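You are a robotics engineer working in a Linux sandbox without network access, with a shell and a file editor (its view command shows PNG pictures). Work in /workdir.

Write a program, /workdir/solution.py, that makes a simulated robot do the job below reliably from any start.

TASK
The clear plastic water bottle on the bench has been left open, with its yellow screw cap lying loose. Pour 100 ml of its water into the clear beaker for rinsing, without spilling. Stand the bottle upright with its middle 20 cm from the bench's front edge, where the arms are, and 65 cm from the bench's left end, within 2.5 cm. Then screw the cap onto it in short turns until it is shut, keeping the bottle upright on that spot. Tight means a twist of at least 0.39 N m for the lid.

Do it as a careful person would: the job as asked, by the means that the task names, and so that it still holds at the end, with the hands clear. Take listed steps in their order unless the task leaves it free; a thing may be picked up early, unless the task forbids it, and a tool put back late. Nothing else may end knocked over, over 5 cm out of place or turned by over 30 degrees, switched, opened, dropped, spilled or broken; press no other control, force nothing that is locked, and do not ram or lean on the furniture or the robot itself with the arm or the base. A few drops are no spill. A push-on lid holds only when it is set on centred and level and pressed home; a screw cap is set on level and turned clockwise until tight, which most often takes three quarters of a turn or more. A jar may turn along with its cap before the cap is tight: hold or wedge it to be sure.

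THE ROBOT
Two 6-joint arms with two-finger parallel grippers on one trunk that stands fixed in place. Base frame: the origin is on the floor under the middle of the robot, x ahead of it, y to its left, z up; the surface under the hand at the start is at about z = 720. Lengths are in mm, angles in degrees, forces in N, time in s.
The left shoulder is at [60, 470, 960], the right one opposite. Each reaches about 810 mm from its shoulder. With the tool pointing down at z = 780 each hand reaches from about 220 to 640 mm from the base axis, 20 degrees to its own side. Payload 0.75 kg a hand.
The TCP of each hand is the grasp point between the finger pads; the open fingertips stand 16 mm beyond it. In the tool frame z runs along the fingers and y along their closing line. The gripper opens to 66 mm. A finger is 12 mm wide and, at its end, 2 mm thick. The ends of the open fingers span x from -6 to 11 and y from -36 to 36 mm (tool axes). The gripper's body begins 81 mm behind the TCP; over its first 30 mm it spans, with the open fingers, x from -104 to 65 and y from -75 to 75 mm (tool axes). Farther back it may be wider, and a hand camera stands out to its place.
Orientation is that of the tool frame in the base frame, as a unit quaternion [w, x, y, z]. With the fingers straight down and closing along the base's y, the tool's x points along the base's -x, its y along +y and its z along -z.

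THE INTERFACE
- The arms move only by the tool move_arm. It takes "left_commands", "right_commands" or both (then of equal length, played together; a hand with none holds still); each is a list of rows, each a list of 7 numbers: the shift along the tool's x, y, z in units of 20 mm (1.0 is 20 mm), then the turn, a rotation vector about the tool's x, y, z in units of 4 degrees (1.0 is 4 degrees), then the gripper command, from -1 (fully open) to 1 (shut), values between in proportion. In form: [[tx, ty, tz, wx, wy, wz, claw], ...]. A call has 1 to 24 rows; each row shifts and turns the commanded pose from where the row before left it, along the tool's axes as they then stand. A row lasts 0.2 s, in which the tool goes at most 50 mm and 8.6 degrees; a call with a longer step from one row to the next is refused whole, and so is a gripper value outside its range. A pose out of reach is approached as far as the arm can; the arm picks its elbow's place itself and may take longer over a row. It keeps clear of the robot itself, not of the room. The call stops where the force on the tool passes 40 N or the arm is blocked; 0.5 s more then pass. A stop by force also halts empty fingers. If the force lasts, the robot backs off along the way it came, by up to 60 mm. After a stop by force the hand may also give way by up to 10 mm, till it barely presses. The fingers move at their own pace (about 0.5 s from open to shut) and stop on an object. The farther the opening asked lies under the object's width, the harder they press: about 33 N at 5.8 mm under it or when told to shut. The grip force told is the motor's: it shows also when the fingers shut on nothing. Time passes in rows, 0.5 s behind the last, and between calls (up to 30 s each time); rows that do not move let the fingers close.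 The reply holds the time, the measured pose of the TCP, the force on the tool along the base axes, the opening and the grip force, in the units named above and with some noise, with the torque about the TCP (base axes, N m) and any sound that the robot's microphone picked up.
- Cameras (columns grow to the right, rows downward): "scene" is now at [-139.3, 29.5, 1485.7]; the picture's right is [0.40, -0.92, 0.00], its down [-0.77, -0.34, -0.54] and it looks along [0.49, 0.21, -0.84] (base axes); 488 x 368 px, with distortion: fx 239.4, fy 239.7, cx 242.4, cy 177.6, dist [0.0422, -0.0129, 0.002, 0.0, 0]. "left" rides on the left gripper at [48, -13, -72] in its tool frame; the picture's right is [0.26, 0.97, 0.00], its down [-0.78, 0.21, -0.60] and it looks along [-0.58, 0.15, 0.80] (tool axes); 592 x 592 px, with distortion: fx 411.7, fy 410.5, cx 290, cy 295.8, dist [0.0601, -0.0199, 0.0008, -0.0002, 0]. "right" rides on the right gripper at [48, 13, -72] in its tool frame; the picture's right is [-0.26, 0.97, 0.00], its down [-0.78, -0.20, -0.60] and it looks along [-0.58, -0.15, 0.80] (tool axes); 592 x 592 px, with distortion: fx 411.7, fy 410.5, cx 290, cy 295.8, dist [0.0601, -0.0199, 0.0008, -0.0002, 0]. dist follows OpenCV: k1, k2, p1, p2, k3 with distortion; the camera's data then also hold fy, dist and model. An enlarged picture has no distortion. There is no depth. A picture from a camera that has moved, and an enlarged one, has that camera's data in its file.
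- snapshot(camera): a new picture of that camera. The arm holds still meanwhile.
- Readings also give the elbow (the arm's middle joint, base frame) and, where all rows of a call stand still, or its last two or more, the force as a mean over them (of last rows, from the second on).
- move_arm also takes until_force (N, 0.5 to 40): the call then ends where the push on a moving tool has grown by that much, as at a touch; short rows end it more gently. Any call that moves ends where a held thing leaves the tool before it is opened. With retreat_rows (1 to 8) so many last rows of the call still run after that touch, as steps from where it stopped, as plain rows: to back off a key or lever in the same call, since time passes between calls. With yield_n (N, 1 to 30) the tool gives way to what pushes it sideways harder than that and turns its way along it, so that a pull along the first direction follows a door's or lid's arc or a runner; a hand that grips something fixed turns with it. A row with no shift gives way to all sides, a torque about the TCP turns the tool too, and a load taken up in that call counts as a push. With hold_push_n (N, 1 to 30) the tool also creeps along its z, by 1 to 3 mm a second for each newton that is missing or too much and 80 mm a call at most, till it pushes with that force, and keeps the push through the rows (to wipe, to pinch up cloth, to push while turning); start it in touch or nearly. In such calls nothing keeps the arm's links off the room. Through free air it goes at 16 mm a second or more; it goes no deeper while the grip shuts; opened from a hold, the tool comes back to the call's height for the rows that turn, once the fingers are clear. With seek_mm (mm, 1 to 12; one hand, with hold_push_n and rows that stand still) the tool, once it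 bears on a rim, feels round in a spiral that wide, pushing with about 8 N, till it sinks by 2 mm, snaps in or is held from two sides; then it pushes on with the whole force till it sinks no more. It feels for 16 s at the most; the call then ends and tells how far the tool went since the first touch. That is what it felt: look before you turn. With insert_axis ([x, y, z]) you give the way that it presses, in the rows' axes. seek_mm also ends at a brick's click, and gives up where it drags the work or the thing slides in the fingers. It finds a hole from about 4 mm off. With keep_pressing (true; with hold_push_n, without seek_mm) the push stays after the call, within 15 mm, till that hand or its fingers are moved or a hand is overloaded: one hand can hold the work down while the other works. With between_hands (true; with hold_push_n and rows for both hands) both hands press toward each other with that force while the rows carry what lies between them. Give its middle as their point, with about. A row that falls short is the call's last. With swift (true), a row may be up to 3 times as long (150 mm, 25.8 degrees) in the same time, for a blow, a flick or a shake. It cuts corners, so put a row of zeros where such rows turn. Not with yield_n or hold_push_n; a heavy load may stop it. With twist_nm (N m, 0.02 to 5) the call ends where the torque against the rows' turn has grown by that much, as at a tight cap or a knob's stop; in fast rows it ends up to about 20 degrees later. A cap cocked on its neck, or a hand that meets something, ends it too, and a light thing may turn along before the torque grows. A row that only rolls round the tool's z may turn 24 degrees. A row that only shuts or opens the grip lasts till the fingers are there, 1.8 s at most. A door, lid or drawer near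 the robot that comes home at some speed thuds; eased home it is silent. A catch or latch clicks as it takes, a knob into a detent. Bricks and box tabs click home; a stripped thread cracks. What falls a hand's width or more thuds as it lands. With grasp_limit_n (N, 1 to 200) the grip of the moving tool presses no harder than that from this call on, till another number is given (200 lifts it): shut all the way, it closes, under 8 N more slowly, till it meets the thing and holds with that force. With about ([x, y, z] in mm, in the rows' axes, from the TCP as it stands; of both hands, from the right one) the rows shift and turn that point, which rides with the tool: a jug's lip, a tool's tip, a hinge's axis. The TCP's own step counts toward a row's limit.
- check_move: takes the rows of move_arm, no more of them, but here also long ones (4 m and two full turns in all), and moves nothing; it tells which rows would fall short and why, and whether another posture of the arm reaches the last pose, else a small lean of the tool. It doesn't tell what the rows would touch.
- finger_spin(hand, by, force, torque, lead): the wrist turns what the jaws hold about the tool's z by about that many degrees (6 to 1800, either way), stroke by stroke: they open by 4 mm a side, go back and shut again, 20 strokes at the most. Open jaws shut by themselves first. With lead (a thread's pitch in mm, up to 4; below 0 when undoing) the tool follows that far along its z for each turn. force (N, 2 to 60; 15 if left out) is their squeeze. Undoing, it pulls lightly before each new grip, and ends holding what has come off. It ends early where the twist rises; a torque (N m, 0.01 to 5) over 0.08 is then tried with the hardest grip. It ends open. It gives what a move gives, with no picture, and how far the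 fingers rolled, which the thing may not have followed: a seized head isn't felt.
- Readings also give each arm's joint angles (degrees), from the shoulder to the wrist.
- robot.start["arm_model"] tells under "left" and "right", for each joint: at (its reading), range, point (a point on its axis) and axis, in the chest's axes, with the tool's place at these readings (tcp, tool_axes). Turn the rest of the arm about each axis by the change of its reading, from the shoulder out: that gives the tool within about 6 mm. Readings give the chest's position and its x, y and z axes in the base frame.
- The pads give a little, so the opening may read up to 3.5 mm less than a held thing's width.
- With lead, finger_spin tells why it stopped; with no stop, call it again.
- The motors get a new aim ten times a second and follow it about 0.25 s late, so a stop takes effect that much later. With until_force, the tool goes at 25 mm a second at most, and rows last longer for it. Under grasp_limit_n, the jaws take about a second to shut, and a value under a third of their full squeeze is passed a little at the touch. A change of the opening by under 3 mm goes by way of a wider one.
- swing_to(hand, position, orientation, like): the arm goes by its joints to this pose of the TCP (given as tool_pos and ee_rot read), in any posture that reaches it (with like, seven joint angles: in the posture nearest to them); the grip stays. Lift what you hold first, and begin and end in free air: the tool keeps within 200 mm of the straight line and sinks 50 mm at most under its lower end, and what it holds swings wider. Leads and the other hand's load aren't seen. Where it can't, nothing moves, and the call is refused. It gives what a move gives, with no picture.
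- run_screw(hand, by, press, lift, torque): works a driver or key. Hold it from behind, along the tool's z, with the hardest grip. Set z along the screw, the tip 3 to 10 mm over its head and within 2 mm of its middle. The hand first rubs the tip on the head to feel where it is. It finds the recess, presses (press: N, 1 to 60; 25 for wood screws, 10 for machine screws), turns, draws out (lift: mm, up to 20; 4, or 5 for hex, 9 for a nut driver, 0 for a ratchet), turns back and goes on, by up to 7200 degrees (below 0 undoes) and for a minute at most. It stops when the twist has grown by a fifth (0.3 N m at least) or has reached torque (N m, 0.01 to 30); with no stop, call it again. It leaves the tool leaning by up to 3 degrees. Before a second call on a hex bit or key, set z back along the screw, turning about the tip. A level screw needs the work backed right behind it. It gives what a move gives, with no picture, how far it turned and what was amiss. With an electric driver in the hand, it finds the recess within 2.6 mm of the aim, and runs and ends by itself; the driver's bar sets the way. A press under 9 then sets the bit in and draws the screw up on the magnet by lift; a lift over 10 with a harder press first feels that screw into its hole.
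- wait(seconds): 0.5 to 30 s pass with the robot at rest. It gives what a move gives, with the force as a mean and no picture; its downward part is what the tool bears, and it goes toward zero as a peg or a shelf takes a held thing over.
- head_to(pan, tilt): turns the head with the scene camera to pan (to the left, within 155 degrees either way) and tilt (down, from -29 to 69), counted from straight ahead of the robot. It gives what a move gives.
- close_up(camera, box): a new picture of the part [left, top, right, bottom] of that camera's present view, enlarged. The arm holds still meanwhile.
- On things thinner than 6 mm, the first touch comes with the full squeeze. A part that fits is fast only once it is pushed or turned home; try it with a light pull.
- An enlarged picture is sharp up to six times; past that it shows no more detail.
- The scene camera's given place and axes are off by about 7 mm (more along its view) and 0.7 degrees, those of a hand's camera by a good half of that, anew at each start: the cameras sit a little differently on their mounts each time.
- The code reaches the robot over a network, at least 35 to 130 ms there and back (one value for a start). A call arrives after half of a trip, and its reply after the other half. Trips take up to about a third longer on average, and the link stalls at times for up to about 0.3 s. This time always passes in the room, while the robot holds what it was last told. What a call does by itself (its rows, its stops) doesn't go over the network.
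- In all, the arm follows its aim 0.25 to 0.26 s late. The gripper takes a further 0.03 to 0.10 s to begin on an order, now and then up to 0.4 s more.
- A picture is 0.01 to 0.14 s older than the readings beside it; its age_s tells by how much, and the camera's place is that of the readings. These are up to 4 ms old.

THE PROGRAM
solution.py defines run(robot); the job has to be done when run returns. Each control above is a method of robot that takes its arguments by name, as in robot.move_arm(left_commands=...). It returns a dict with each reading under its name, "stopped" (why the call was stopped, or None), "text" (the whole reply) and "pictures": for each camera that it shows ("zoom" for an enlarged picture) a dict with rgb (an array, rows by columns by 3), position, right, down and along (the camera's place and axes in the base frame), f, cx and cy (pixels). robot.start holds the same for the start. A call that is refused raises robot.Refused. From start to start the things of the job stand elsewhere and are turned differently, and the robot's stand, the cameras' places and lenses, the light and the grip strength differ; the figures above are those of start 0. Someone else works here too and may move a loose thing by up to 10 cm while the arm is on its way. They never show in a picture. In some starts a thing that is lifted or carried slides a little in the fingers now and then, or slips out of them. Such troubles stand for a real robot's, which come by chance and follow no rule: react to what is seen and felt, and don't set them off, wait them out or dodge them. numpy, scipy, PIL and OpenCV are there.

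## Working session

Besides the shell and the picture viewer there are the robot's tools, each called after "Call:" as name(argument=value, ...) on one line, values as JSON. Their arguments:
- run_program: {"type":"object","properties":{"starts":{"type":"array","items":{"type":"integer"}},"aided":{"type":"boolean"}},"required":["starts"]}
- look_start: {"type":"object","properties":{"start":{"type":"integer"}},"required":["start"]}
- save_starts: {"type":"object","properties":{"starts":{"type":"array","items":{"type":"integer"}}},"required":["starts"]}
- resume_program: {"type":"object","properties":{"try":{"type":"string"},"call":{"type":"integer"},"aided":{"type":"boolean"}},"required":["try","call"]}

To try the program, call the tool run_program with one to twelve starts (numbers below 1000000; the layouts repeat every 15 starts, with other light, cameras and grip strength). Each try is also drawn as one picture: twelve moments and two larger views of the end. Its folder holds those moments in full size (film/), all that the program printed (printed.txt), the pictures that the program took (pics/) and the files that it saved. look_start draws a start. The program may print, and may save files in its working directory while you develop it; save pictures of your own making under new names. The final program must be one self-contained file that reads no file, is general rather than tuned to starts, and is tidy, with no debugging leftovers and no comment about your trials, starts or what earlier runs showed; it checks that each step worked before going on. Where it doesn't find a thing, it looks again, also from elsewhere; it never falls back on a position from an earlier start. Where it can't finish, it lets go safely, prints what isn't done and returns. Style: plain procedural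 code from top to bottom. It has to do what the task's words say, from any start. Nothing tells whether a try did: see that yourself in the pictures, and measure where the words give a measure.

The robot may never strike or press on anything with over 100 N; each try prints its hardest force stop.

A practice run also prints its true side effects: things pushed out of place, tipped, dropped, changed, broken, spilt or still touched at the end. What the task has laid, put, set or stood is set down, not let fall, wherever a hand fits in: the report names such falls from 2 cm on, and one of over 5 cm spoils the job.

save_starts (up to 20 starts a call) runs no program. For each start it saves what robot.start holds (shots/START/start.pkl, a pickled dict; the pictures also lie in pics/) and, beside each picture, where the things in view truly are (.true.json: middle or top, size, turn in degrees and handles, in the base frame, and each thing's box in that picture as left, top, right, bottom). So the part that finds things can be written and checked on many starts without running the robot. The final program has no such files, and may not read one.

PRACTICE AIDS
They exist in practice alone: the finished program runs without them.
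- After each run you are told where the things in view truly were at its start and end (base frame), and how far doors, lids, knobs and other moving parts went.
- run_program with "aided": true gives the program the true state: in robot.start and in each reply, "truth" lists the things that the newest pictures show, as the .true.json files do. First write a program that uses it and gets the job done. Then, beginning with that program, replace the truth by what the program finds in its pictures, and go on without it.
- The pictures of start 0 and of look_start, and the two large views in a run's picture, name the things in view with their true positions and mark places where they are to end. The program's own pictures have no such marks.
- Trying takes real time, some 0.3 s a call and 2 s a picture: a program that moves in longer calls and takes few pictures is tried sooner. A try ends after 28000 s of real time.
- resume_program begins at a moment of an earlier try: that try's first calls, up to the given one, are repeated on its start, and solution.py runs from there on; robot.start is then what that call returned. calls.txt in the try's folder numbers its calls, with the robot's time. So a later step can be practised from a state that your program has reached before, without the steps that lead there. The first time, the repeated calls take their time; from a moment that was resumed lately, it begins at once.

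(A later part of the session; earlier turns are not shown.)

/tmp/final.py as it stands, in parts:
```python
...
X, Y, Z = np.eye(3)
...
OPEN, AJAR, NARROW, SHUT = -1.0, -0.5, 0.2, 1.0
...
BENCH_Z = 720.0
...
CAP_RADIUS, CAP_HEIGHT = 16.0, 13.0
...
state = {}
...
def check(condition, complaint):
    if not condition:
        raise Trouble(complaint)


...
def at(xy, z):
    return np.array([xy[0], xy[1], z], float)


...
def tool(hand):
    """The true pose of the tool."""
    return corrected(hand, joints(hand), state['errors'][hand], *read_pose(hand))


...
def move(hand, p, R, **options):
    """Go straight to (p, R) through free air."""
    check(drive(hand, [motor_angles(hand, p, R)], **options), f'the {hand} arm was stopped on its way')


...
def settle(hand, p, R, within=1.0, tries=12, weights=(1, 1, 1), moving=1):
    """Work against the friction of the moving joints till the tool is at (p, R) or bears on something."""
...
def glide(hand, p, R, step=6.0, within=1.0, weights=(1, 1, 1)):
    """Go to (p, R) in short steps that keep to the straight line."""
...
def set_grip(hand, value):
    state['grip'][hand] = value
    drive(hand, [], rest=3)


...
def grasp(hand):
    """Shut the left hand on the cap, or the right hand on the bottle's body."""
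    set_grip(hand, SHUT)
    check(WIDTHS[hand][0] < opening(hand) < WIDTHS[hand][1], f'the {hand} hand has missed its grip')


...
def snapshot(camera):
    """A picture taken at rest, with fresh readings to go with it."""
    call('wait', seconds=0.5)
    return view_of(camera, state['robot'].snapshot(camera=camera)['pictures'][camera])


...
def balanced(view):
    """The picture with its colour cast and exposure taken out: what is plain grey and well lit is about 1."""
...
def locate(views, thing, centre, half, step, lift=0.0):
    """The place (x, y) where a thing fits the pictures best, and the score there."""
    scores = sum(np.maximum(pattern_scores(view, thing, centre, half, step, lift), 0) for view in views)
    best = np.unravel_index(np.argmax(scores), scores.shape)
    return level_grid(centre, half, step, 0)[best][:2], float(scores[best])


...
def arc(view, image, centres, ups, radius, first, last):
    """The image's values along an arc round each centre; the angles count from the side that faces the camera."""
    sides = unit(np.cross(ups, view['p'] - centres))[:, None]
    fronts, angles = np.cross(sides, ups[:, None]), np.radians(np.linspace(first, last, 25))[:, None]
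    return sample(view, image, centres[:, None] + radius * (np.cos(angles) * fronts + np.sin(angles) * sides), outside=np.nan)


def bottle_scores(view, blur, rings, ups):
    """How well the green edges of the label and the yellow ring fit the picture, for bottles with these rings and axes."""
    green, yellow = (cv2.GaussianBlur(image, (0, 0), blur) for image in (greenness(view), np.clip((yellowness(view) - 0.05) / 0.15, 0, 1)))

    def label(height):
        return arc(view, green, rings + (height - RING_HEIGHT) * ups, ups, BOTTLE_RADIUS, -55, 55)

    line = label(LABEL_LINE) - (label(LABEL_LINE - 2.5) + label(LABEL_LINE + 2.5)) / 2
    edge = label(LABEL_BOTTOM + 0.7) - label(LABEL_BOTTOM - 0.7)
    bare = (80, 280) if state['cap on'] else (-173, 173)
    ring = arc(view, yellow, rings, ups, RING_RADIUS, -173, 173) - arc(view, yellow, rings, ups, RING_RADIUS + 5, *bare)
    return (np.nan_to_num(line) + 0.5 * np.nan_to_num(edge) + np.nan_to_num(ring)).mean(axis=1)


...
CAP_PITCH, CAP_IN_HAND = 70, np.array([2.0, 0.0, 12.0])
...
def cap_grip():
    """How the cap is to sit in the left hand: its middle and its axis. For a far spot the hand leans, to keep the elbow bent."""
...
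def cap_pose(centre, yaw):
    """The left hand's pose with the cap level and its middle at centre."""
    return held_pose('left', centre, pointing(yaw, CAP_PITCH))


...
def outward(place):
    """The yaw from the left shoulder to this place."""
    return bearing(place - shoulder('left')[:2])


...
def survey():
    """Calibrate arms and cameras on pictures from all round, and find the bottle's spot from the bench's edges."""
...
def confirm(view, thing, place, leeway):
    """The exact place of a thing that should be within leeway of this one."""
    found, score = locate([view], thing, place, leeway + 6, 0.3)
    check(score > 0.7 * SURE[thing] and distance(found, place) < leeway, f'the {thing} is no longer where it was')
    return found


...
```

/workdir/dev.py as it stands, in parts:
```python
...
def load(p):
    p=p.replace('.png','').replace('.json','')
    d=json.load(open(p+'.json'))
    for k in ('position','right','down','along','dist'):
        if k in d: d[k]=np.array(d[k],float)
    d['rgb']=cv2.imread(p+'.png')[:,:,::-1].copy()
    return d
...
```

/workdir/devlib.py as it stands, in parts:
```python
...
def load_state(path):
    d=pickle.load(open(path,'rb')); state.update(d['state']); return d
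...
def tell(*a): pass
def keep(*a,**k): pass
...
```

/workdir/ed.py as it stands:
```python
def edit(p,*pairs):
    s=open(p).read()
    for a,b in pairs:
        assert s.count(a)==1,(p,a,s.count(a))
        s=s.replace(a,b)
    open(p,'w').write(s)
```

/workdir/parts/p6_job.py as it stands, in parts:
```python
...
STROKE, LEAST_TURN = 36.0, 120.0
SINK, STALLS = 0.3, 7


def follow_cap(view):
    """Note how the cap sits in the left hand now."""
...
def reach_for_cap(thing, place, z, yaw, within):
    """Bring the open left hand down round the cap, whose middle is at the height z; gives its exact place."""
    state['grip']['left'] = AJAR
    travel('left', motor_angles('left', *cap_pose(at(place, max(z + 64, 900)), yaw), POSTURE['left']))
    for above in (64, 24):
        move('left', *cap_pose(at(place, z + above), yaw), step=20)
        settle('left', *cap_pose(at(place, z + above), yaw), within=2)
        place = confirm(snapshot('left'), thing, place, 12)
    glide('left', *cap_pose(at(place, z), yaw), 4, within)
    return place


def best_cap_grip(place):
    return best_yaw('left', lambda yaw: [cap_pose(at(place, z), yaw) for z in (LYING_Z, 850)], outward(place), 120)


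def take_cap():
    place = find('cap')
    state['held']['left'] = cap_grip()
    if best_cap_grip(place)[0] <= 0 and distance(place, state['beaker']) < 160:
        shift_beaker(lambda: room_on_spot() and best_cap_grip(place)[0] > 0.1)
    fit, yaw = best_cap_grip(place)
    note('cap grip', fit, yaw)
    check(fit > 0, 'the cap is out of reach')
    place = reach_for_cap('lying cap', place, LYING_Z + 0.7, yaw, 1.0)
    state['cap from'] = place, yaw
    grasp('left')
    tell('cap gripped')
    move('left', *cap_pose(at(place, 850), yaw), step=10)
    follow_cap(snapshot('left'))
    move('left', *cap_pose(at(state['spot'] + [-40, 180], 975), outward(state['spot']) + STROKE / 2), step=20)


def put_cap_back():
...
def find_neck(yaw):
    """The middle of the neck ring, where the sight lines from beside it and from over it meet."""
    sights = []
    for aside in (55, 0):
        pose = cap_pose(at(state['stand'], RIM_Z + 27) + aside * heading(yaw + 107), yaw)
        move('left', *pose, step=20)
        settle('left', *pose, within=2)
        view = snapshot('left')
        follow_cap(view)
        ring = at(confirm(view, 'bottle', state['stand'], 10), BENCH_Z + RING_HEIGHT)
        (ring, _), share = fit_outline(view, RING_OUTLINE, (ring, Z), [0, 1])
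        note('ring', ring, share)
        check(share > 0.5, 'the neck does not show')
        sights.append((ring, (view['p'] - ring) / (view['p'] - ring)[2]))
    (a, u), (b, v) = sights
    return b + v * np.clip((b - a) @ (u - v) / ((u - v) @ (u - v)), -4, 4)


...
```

```bash
cd /workdir && python3 - <<'EOF'
from ed import edit
edit('parts/p3_find.py',
 ("def bottle_scores(view, blur, rings, ups):",
  '''def hollow(view, place):
    """Whether the cap that lies at this place shows its dark inside."""
    red, top = cv2.GaussianBlur(balanced(view)[..., 0], (0, 0), 1.0), at(place, BENCH_Z + CAP_HEIGHT)
    *inner, edge = (arc(view, red, top[None], Z[None], radius, -180, 180)[0] for radius in (8, 9, 10, 11, 12, CAP_RADIUS - 2))
    note('hollow', np.percentile(np.min(inner, axis=0) / edge, 25))
    return np.percentile(np.min(inner, axis=0) / edge, 25) < 0.6


def bottle_scores(view, blur, rings, ups):'''))
edit('parts/p6_job.py',
 ("""def best_cap_grip(place):""", '''def cap_slack():
    """How much farther out of the fingers the cap sits than it should."""
    middle, up = cap_grip()
    return (middle - state['held']['left'][0]) @ up


def grip_lying_cap():
    """Shut the left hand on the cap; where the grip is shallow, open it and reach lower."""
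    grasp('left')
    follow_cap(snapshot('left'))
    note('slack', cap_slack())
    if cap_slack() > 1.2:
        p, R = tool('left')
        set_grip('left', AJAR)
        settle('left', p - min(cap_slack() - 0.3, 3) * Z, R, 0.6)
        grasp('left')
        follow_cap(snapshot('left'))  # DEV
        note('slack again', cap_slack(), state['reading']['left_force'])


def best_cap_grip(place):'''),
 ("""    state['cap from'] = place, yaw
    grasp('left')
    tell('cap gripped')
    move('left', *cap_pose(at(place, 850), yaw), step=10)
    follow_cap(snapshot('left'))
    move('left', *cap_pose(at(state['spot'] + [-40, 180], 975), outward(state['spot']) + STROKE / 2), step=20)
""", """    check(not hollow(snapshot('left'), place), 'the cap lies upside down')
    state['cap from'] = place, yaw
    grip_lying_cap()
    tell('cap gripped')
    move('left', *cap_pose(at(place, 850), yaw), step=10)
    move('left', *cap_pose(at(state['spot'] + [-40, 180], 975), outward(state['spot']) + STROKE / 2), step=20)
    follow_cap(snapshot('left'))
    note('slack carried', cap_slack())
"""),
 ("""    take_cap()
    keep('cap')
""", """    take_cap()
    for _ in range(2):
        if cap_slack() > CAP_SLIDE:
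            put_cap_back()
            take_cap()
    keep('cap')
"""),
 ("SINK, STALLS = 0.3, 7\n", "SINK, STALLS, CAP_SLIDE = 0.3, 7, 3.5\n"))
EOF
cat > t80.py <<'EOF'
from devlib import *
import re
nums=lambda s:[float(x) for x in re.findall(r'-?\d+\.?\d*(?:e-?\d+)?',s)]
vals=[]
def note(*a): vals.append(a[1])
for r in sorted(glob.glob('runs/029*')+glob.glob('runs/032*')+glob.glob('runs/031_start2')):
    N=open(r+'/notes.txt').read().splitlines(); load_state(r+'/survey.pkl')
    ts=[nums(l)[0] for l in N if 'confirm lying cap' in l][1::2]
    for f in sorted(glob.glob(r+'/views/*left.pkl')):
        v=pickle.load(open(f,'rb'))
        if any(abs(v['t']-t)<0.06 for t in ts):
            v['rgb']=cv2.imdecode(v['rgb'],1); p,R=v['tools']['left']
            place=locate([v],'lying cap',(p+R@CAP_IN_HAND)[:2],18,0.3)[0]; hollow(v,place); print(r[-3:],'%.2f'%vals[-1],end='; ')
EOF
python3 t80.py; python3 final.py /tmp/final.py; ./mk.sh
```

```text
hollow 0.8399637
1376 lines, longest 150
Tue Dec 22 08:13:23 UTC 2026Traceback (most recent call last):
  File "/workdir/t80.py", line 13, in <module>
    place=locate([v],'lying cap',(p+R@CAP_IN_HAND)[:2],18,0.3)[0]; hollow(v,place); print(r[-3:],'%.2f'%vals[-1],end='; ')
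                                                                                                        ~~~~^^^^
IndexError: list index out of range
```

```bash
cd /workdir && sed -i 's/^def note(\*a): vals.append(a\[1\])/import devlib; devlib.note=lambda *a: vals.append(a[1])/' t80.py && python3 t80.py
```

```text
105 0.84; 106 0.97; 107 0.95; 108 0.97; 109 0.86; 110 1.01; 111 0.82; 112 0.89; 113 1.01; 114 0.99; 115 0.91; 116 0.92; rt2 0.97; rt2 0.96; 132 0.88; 133 1.00; 134 0.89; 135 0.82; 136 0.98; 137 0.96; 138 0.93; 139 0.86; 140 1.00; 141 0.88; 142 0.86; 142 0.40; 142 0.41; 143 0.98; 
```

```bash
cd /workdir && python3 - <<'EOF'
from ed import edit
edit('parts/p3_find.py', ("edge, 25) < 0.6", "edge, 25) < 0.52"))
edit('parts/p6_job.py',
 ("    check(not hollow(snapshot('left'), place), 'the cap lies upside down')\n", ""),
 ("""        place = confirm(snapshot('left'), thing, place, 12)
    glide(""", """        view = snapshot('left')
        place = confirm(view, thing, place, 12)
    check(state['cap on'] or not hollow(view, place), 'the cap lies upside down')
    glide("""))
EOF
python3 final.py /tmp/final.py; ./mk.sh
```

```text
1377 lines, longest 150
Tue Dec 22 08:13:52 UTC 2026
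```

Call:
run_program(starts=[142,114,113,115,144,145,146,147])

```text
start 142: the program ran to its end; ended at 958 s after 691 calls; force stops 0; side effects: none; picture: runs/033_start142/film.png
truly, at the start (base frame, mm): deionised water bottle middle [400.0, -70.0, 826.0], turned -90.0 degrees; lab beaker middle [439.0, 72.0, 767.0], turned -66.0 degrees; bench top top [510.0, -320.0, 720.0], turned -90.0 degrees; creased connector part middle [509.0, -190.0, 736.0], turned -105.0 degrees; lid middle [290.0, 100.0, 726.0], turned -90.0 degrees; tester switch middle [557.0, 0.0, 746.0], turned to -12.0 degrees (shut -12.0, open 12.0); lot card middle [490.0, -300.0, 721.0], turned -95.0 degrees; test button middle [600.0, 18.0, 776.0], slid to -0.0 (shut 0.0, open 3.0); sponge middle [470.0, 230.0, 735.0]; connector part middle [504.0, -385.0, 736.0], turned -98.0 degrees; tester socket contacts middle [598.0, 100.0, 773.0], slid to -0.0 (shut 0.0, open 2.0)
truly, at the end (base frame, mm): deionised water bottle middle [351.0, 13.0, 826.0], turned -90.0 degrees; lab beaker middle [439.0, 72.0, 767.0], turned -66.0 degrees; bench top top [510.0, -320.0, 720.0], turned -90.0 degrees; lid middle [351.0, 13.0, 930.0], turned 62.0 degrees; lot card middle [490.0, -300.0, 721.0], turned -95.0 degrees; creased connector part middle [509.0, -190.0, 736.0], turned -105.0 degrees; connector part middle [504.0, -385.0, 736.0], turned -98.0 degrees; ioniser fan middle [570.0, 549.0, 835.0], turned to -0.0 degrees (shut 0.0, open 360.0); connector part middle [519.0, -455.0, 736.0], turned -70.0 degrees; part tray middle [650.0, -300.0, 724.0], turned -90.0 degrees; connector part middle [673.0, -276.0, 739.0], turned -93.0 degrees; connector part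 middle [673.0, -230.0, 739.0], turned -87.0 degrees; bench ioniser middle [570.0, 547.0, 812.0], turned -90.0 degrees; connector part middle [673.0, -324.0, 739.0], turned -82.0 degrees; connector part middle [673.0, -370.0, 739.0], turned -96.0 degrees; tester switch middle [557.0, 0.0, 746.0], turned to -12.0 degrees (shut -12.0, open 12.0)
truly, parts that move: tester switch turns from -12 (shut) to 12 (open) degrees: -12 at the start, -12 to -12 on the way, -12 at the end; test button slides from 0 (shut) to 3 (open) mm: -0 at the start, -0 to -0 on the way, -0 at the end; tester socket contacts slides from 0 (shut) to 2 (open) mm: -0 at the start, -0 to -0 on the way, -0 at the end; ioniser fan turns from 0 (shut) to 360 (open) degrees: -0 at the start, -0 to -0 on the way, -0 at the end; ioniser switch turns from -12 (shut) to 12 (open) degrees: -12 at the start, -12 to -12 on the way, -12 at the end; flux remover spray trigger turns from 0 (shut) to 20 (open) degrees: -0 at the start, -0 to -0 on the way, -0 at the end; board two forty-three socket contacts slides from 0 (shut) to 2 (open) mm: -0 at the start, -0 to -0 on the way, -0 at the end; parts scale tare button slides from 0 (shut) to 2 (open) mm: -0 at the start, -0 to -0 on the way, -0 at the end
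pour: the bottle has slid far in the hand
pour: the bottle has slid far in the hand
pour: the bottle has slid far in the hand
Poured 101 ml; the bottle stands shut on its spot.

start 114: the program ran to its end; ended at 583 s after 435 calls; force stops 0; side effects: none; picture: runs/033_start114/film.png
truly, at the start (base frame, mm): deionised water bottle middle [495.0, -102.0, 826.0], turned -68.0 degrees; lab beaker middle [472.0, 99.0, 767.0], turned 36.0 degrees; bench top top [510.0, -320.0, 720.0], turned -90.0 degrees; lid middle [290.0, 100.0, 726.0], turned -90.0 degrees; connector part middle [524.0, -786.0, 761.0], turned -94.0 degrees; board two forty-two socket contacts middle [548.0, -743.0, 749.0], slid to -0.0 (shut 0.0, open 2.0); circuit board middle [562.0, -744.0, 749.0], turned -94.0 degrees; number two pallet clamp middle [580.0, -790.0, 760.0], turned to -0.0 degrees (shut 0.0, open 105.0); number two pallet middle [560.0, -770.0, 741.0], turned -94.0 degrees; sponge middle [470.0, 230.0, 735.0]; tweezers middle [482.0, -939.0, 724.0], turned -90.0 degrees; tweezer leaf middle [477.0, -932.0, 724.0], turned to -0.0 degrees (shut 0.0, open 4.0); circuit board middle [530.0, -560.0, 723.0], turned -82.0 degrees; tester switch middle [557.0, 0.0, 746.0], turned to -12.0 degrees (shut -12.0, open 12.0); tester socket contacts middle [598.0, 100.0, 773.0], slid to -0.0 (shut 0.0, open 2.0); test button middle [600.0, 18.0, 776.0], slid to -0.0 (shut 0.0, open 3.0)
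truly, at the end (base frame, mm): deionised water bottle middle [348.0, -2.0, 826.0], turned -51.0 degrees; lab beaker middle [472.0, 99.0, 767.0], turned 36.0 degrees; bench top top [510.0, -320.0, 720.0], turned -90.0 degrees; lid middle [348.0, -2.0, 930.0], turned 140.0 degrees; lot card middle [490.0, -300.0, 721.0], turned -95.0 degrees; creased connector part middle [509.0, -190.0, 736.0], turned -105.0 degrees; ioniser fan middle [570.0, 549.0, 835.0], turned to -0.0 degrees (shut 0.0, open 360.0); part tray middle [650.0, -300.0, 724.0], turned -90.0 degrees; bench ioniser middle [570.0, 547.0, 812.0], turned -90.0 degrees; connector part middle [673.0, -276.0, 739.0], turned -93.0 degrees; connector part middle [673.0, -230.0, 739.0], turned -87.0 degrees; connector part middle [673.0, -324.0, 739.0], turned -82.0 degrees; connector part middle [673.0, -370.0, 739.0], turned -96.0 degrees; tester switch middle [557.0, 0.0, 746.0], turned to -12.0 degrees (shut -12.0, open 12.0); test button middle [600.0, 18.0, 776.0], slid to -0.0 (shut 0.0, open 3.0); parts scale tare button middle [714.0, -125.0, 739.0], slid to -0.0 (shut 0.0, open 2.0)
truly, parts that move: board two forty-two socket contacts slides from 0 (shut) to 2 (open) mm: -0 at the start, -0 to -0 on the way, -0 at the end; number two pallet clamp turns from 0 (shut) to 105 (open) degrees: -0 at the start, -0 to -0 on the way, -0 at the end; tweezer leaf turns from 0 (shut) to 4 (open) degrees: -0 at the start, -0 to -0 on the way, -0 at the end; tester switch turns from -12 (shut) to 12 (open) degrees: -12 at the start, -12 to -12 on the way, -12 at the end; tester socket contacts slides from 0 (shut) to 2 (open) mm: -0 at the start, -0 to -0 on the way, -0 at the end; test button slides from 0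 (shut) to 3 (open) mm: -0 at the start, -0 to -0 on the way, -0 at the end; ioniser fan turns from 0 (shut) to 360 (open) degrees: -0 at the start, -0 to -0 on the way, -0 at the end; flux remover spray trigger turns from 0 (shut) to 20 (open) degrees: -0 at the start, -0 to -0 on the way, -0 at the end
Poured 101 ml; the bottle stands shut on its spot.

start 113: the program ran to its end; ended at 701 s after 523 calls; force stops 0; side effects: none; picture: runs/033_start113/film.png
truly, at the start (base frame, mm): deionised water bottle middle [612.0, -98.0, 826.0], turned 11.0 degrees; lab beaker middle [477.0, 108.0, 767.0], turned 6.0 degrees; bench top top [610.0, -320.0, 720.0], turned -90.0 degrees; lid middle [390.0, 100.0, 726.0], turned -90.0 degrees; sponge middle [570.0, 230.0, 735.0]
truly, at the end (base frame, mm): deionised water bottle middle [453.0, 8.0, 826.0], turned 39.0 degrees; lab beaker middle [477.0, 108.0, 767.0], turned 6.0 degrees; bench top top [610.0, -320.0, 720.0], turned -90.0 degrees; lid middle [453.0, 8.0, 930.0], turned -21.0 degrees; lot card middle [590.0, -300.0, 721.0], turned -95.0 degrees; creased connector part middle [609.0, -190.0, 736.0], turned -105.0 degrees; ioniser fan middle [670.0, 549.0, 835.0], turned to -0.0 degrees (shut 0.0, open 360.0); part tray middle [750.0, -300.0, 724.0], turned -90.0 degrees; tester switch middle [657.0, 0.0, 746.0], turned to -12.0 degrees (shut -12.0, open 12.0); connector part middle [773.0, -276.0, 739.0], turned -93.0 degrees; connector part middle [773.0, -230.0, 739.0], turned -87.0 degrees
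truly, parts that move: ioniser fan turns from 0 (shut) to 360 (open) degrees: -0 at the start, -0 to -0 on the way, -0 at the end; ioniser switch turns from -12 (shut) to 12 (open) degrees: -12 at the start, -12 to -12 on the way, -12 at the end; tester socket contacts slides from 0 (shut) to 2 (open) mm: -0 at the start, -0 to -0 on the way, -0 at the end; flux remover spray trigger turns from 0 (shut) to 20 (open) degrees: -0 at the start, -0 to -0 on the way, -0 at the end; test button slides from 0 (shut) to 3 (open) mm: -0 at the start, -0 to -0 on the way, -0 at the end; tester switch turns from -12 (shut) to 12 (open) degrees: -12 at the start, -12 to -12 on the way, -12 at the end; parts scale tare button slides from 0 (shut) to 2 (open) mm: -0 at the start, -0 to -0 on the way, -0 at the end
Poured 99 ml; the bottle stands shut on its spot.

start 115: the program ran to its end; ended at 732 s after 547 calls; force stops 0; side effects: none; picture: runs/033_start115/film.png
truly, at the start (base frame, mm): deionised water bottle middle [418.0, -8.0, 826.0], turned -119.0 degrees; lab beaker middle [569.0, 1.0, 767.0], turned -146.0 degrees; bench top top [610.0, -320.0, 720.0], turned -90.0 degrees; lid middle [390.0, 100.0, 726.0], turned -90.0 degrees; creased connector part middle [609.0, -190.0, 736.0], turned -105.0 degrees; lot card middle [590.0, -300.0, 721.0], turned -95.0 degrees
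truly, at the end (base frame, mm): deionised water bottle middle [451.0, 11.0, 826.0], turned -133.0 degrees; lab beaker middle [569.0, 1.0, 767.0], turned -146.0 degrees; bench top top [610.0, -320.0, 720.0], turned -90.0 degrees; lid middle [451.0, 11.0, 930.0], turned -9.0 degrees; lot card middle [590.0, -300.0, 721.0], turned -95.0 degrees; creased connector part middle [609.0, -190.0, 736.0], turned -105.0 degrees; ioniser fan middle [670.0, 548.0, 835.0], turned to -0.0 degrees (shut 0.0, open 360.0); part tray middle [750.0, -300.0, 724.0], turned -90.0 degrees; connector part middle [773.0, -277.0, 739.0], turned -93.0 degrees; connector part middle [773.0, -230.0, 739.0], turned -87.0 degrees
truly, parts that move: ioniser fan turns from 0 (shut) to 360 (open) degrees: -0 at the start, -0 to -0 on the way, -0 at the end; ioniser switch turns from -12 (shut) to 12 (open) degrees: -12 at the start, -12 to -12 on the way, -12 at the end; tester socket contacts slides from 0 (shut) to 2 (open) mm: -0 at the start, -0 to -0 on the way, -0 at the end; flux remover spray trigger turns from 0 (shut) to 20 (open) degrees: -0 at the start, -0 to -0 on the way, -0 at the end; test button slides from 0 (shut) to 3 (open) mm: -0 at the start, -0 to -0 on the way, -0 at the end; tester switch turns from -12 (shut) to 12 (open) degrees: -12 at the start, -12 to -12 on the way, -12 at the end; parts scale tare button slides from 0 (shut) to 2 (open) mm: -0 at the start, -0 to -0 on the way, -0 at the end
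Poured 99 ml; the bottle stands shut on its spot.

start 144: the program ran to its end; ended at 586 s after 437 calls; force stops 0; side effects: none; picture: runs/033_start144/film.png
truly, at the start (base frame, mm): deionised water bottle middle [495.0, -102.0, 826.0], turned -68.0 degrees; lab beaker middle [472.0, 99.0, 767.0], turned 36.0 degrees; bench top top [510.0, -320.0, 720.0], turned -90.0 degrees; lid middle [290.0, 100.0, 726.0], turned -90.0 degrees; sponge middle [470.0, 230.0, 735.0]; creased connector part middle [509.0, -190.0, 736.0], turned -105.0 degrees; tester socket contacts middle [598.0, 100.0, 773.0], slid to -0.0 (shut 0.0, open 2.0); lot card middle [490.0, -300.0, 721.0], turned -95.0 degrees; tester switch middle [557.0, 0.0, 746.0], turned to -12.0 degrees (shut -12.0, open 12.0); test button middle [600.0, 18.0, 776.0], slid to -0.0 (shut 0.0, open 3.0); continuity tester middle [620.0, 60.0, 748.0], turned -90.0 degrees; connector part middle [504.0, -385.0, 736.0], turned -98.0 degrees
truly, at the end (base frame, mm): deionised water bottle middle [346.0, 7.0, 826.0], turned -57.0 degrees; lab beaker middle [472.0, 99.0, 767.0], turned 36.0 degrees; bench top top [510.0, -320.0, 720.0], turned -90.0 degrees; lid middle [346.0, 7.0, 930.0], turned 58.0 degrees; lot card middle [490.0, -300.0, 721.0], turned -95.0 degrees; creased connector part middle [509.0, -190.0, 736.0], turned -105.0 degrees; connector part middle [504.0, -385.0, 736.0], turned -98.0 degrees; ioniser fan middle [570.0, 548.0, 835.0], turned to -0.0 degrees (shut 0.0, open 360.0); part tray middle [650.0, -300.0, 724.0], turned -90.0 degrees; connector part middle [673.0, -277.0, 739.0], turned -93.0 degrees; connector part middle [673.0, -230.0, 739.0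], turned -87.0 degrees; bench ioniser middle [570.0, 547.0, 812.0], turned -90.0 degrees; connector part middle [673.0, -324.0, 739.0], turned -82.0 degrees; connector part middle [673.0, -371.0, 739.0], turned -96.0 degrees; tester switch middle [557.0, 0.0, 746.0], turned to -12.0 degrees (shut -12.0, open 12.0); test button middle [600.0, 18.0, 776.0], slid to -0.0 (shut 0.0, open 3.0)
truly, parts that move: tester socket contacts slides from 0 (shut) to 2 (open) mm: -0 at the start, -0 to -0 on the way, -0 at the end; tester switch turns from -12 (shut) to 12 (open) degrees: -12 at the start, -12 to -12 on the way, -12 at the end; test button slides from 0 (shut) to 3 (open) mm: -0 at the start, -0 to -0 on the way, -0 at the end; ioniser fan turns from 0 (shut) to 360 (open) degrees: -0 at the start, -0 to -0 on the way, -0 at the end; ioniser switch turns from -12 (shut) to 12 (open) degrees: -12 at the start, -12 to -12 on the way, -12 at the end; flux remover spray trigger turns from 0 (shut) to 20 (open) degrees: -0 at the start, -0 to -0 on the way, -0 at the end; board two forty-three socket contacts slides from 0 (shut) to 2 (open) mm: -0 at the start, -0 to -0 on the way, -0 at the end; parts scale tare button slides from 0 (shut) to 2 (open) mm: -0 at the start, -0 to -0 on the way, -0 at the end
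Poured 100 ml; the bottle stands shut on its spot.

start 145: the program ran to its end; ended at 717 s after 589 calls; force stops 0; side effects: none; picture: runs/033_start145/film.png
truly, at the start (base frame, mm): deionised water bottle middle [418.0, -8.0, 826.0], turned -118.0 degrees; lab beaker middle [569.0, 1.0, 767.0], turned -146.0 degrees; bench top top [610.0, -320.0, 720.0], turned -90.0 degrees; lid middle [390.0, 100.0, 726.0], turned -90.0 degrees; sponge middle [570.0, 230.0, 735.0]
truly, at the end (base frame, mm): deionised water bottle middle [451.0, 11.0, 826.0], turned -138.0 degrees; lab beaker middle [569.0, 1.0, 767.0], turned -146.0 degrees; bench top top [610.0, -320.0, 720.0], turned -90.0 degrees; lid middle [451.0, 11.0, 930.0], turned 64.0 degrees; lot card middle [590.0, -300.0, 721.0], turned -95.0 degrees; creased connector part middle [609.0, -190.0, 736.0], turned -105.0 degrees; ioniser fan middle [670.0, 549.0, 835.0], turned to -0.0 degrees (shut 0.0, open 360.0); part tray middle [750.0, -300.0, 724.0], turned -90.0 degrees; connector part middle [773.0, -276.0, 739.0], turned -93.0 degrees; connector part middle [773.0, -230.0, 739.0], turned -87.0 degrees
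truly, parts that move: ioniser fan turns from 0 (shut) to 360 (open) degrees: -0 at the start, -0 to -0 on the way, -0 at the end; ioniser switch turns from -12 (shut) to 12 (open) degrees: -12 at the start, -12 to -12 on the way, -12 at the end; tester socket contacts slides from 0 (shut) to 2 (open) mm: -0 at the start, -0 to -0 on the way, -0 at the end; flux remover spray trigger turns from 0 (shut) to 20 (open) degrees: -0 at the start, -0 to -0 on the way, -0 at the end; test button slides from 0 (shut) to 3 (open) mm: -0 at the start, -0 to -0 on the way, -0 at the end; tester switch turns from -12 (shut) to 12 (open) degrees: -12 at the start, -12 to -12 on the way, -12 at the end; parts scale tare button slides from 0 (shut) to 2 (open) mm: -0 at the start, -0 to -0 on the way, -0 at the end
Poured 100 ml; the bottle stands shut on its spot.

start 146: the program ran to its end; ended at 688 s after 585 calls; force stops 0; side effects: none; picture: runs/033_start146/film.png
truly, at the start (base frame, mm): deionised water bottle middle [360.0, -58.0, 826.0], turned 10.0 degrees; lab beaker middle [586.0, -31.0, 767.0], turned 166.0 degrees; bench top top [610.0, -320.0, 720.0], turned -90.0 degrees; lid middle [390.0, 100.0, 726.0], turned -90.0 degrees; sponge middle [570.0, 230.0, 735.0]; creased connector part middle [609.0, -190.0, 736.0], turned -105.0 degrees
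truly, at the end (base frame, mm): deionised water bottle middle [452.0, 11.0, 826.0], turned 8.0 degrees; lab beaker middle [586.0, -31.0, 767.0], turned 166.0 degrees; bench top top [610.0, -320.0, 720.0], turned -90.0 degrees; lid middle [452.0, 11.0, 930.0], turned 47.0 degrees; lot card middle [590.0, -300.0, 721.0], turned -95.0 degrees; creased connector part middle [609.0, -190.0, 736.0], turned -105.0 degrees; ioniser fan middle [670.0, 549.0, 835.0], turned to -0.0 degrees (shut 0.0, open 360.0); part tray middle [750.0, -300.0, 724.0], turned -90.0 degrees; tester switch middle [657.0, 0.0, 746.0], turned to -12.0 degrees (shut -12.0, open 12.0)
truly, parts that move: ioniser fan turns from 0 (shut) to 360 (open) degrees: -0 at the start, -0 to -0 on the way, -0 at the end; ioniser switch turns from -12 (shut) to 12 (open) degrees: -12 at the start, -12 to -12 on the way, -12 at the end; tester socket contacts slides from 0 (shut) to 2 (open) mm: -0 at the start, -0 to -0 on the way, -0 at the end; flux remover spray trigger turns from 0 (shut) to 20 (open) degrees: -0 at the start, -0 to -0 on the way, -0 at the end; test button slides from 0 (shut) to 3 (open) mm: -0 at the start, -0 to -0 on the way, -0 at the end; tester switch turns from -12 (shut) to 12 (open) degrees: -12 at the start, -12 to -12 on the way, -12 at the end; parts scale tare button slides from 0 (shut) to 2 (open) mm: -0 at the start, -0 to -0 on the way, -0 at the end
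Poured 100 ml; the bottle stands shut on its spot.

start 147: the program ran to its end; ended at 546 s after 411 calls; force stops 0; side effects: none; picture: runs/033_start147/film.png
truly, at the start (base frame, mm): deionised water bottle middle [421.0, -207.0, 826.0], turned 94.0 degrees; lab beaker middle [534.0, -35.0, 767.0], turned 149.0 degrees; bench top top [560.0, -320.0, 720.0], turned -90.0 degrees; lid middle [340.0, 100.0, 726.0], turned -90.0 degrees; sponge middle [520.0, 230.0, 735.0]; lot card middle [540.0, -300.0, 721.0], turned -95.0 degrees; tester switch middle [607.0, 0.0, 746.0], turned to -12.0 degrees (shut -12.0, open 12.0); creased connector part middle [559.0, -190.0, 736.0], turned -105.0 degrees; test button middle [650.0, 18.0, 776.0], slid to -0.0 (shut 0.0, open 3.0); connector part middle [554.0, -385.0, 736.0], turned -98.0 degrees
truly, at the end (base frame, mm): deionised water bottle middle [404.0, 6.0, 826.0], turned 90.0 degrees; lab beaker middle [534.0, -35.0, 767.0], turned 149.0 degrees; bench top top [560.0, -320.0, 720.0], turned -90.0 degrees; lid middle [404.0, 6.0, 930.0], turned 61.0 degrees; lot card middle [540.0, -300.0, 721.0], turned -95.0 degrees; creased connector part middle [559.0, -190.0, 736.0], turned -105.0 degrees; ioniser fan middle [620.0, 549.0, 835.0], turned to -0.0 degrees (shut 0.0, open 360.0); part tray middle [700.0, -300.0, 724.0], turned -90.0 degrees; connector part middle [723.0, -276.0, 739.0], turned -93.0 degrees; connector part middle [723.0, -230.0, 739.0], turned -87.0 degrees; connector part middle [723.0, -324.0, 739.0], turned -82.0 degrees; bench ioniser middle [620.0, 547.0, 812.0], turned -90.0 degrees; tester switch middle [607.0, 0.0, 746.0], turned to -12.0 degrees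 (shut -12.0, open 12.0); connector part middle [723.0, -370.0, 739.0], turned -96.0 degrees; test button middle [650.0, 18.0, 776.0], slid to -0.0 (shut 0.0, open 3.0); circuit board middle [580.0, -560.0, 723.0], turned -82.0 degrees
truly, parts that move: tester switch turns from -12 (shut) to 12 (open) degrees: -12 at the start, -12 to -12 on the way, -12 at the end; test button slides from 0 (shut) to 3 (open) mm: -0 at the start, -0 to -0 on the way, -0 at the end; ioniser fan turns from 0 (shut) to 360 (open) degrees: -0 at the start, -0 to -0 on the way, -0 at the end; ioniser switch turns from -12 (shut) to 12 (open) degrees: -12 at the start, -12 to -12 on the way, -12 at the end; tester socket contacts slides from 0 (shut) to 2 (open) mm: -0 at the start, -0 to -0 on the way, -0 at the end; flux remover spray trigger turns from 0 (shut) to 20 (open) degrees: -0 at the start, -0 to -0 on the way, -0 at the end; parts scale tare button slides from 0 (shut) to 2 (open) mm: -0 at the start, -0 to -0 on the way, -0 at the end; board two forty-three socket contacts slides from 0 (shut) to 2 (open) mm: -0 at the start, -0 to -0 on the way, -0 at the end
Poured 102 ml; the bottle stands shut on its spot.
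```

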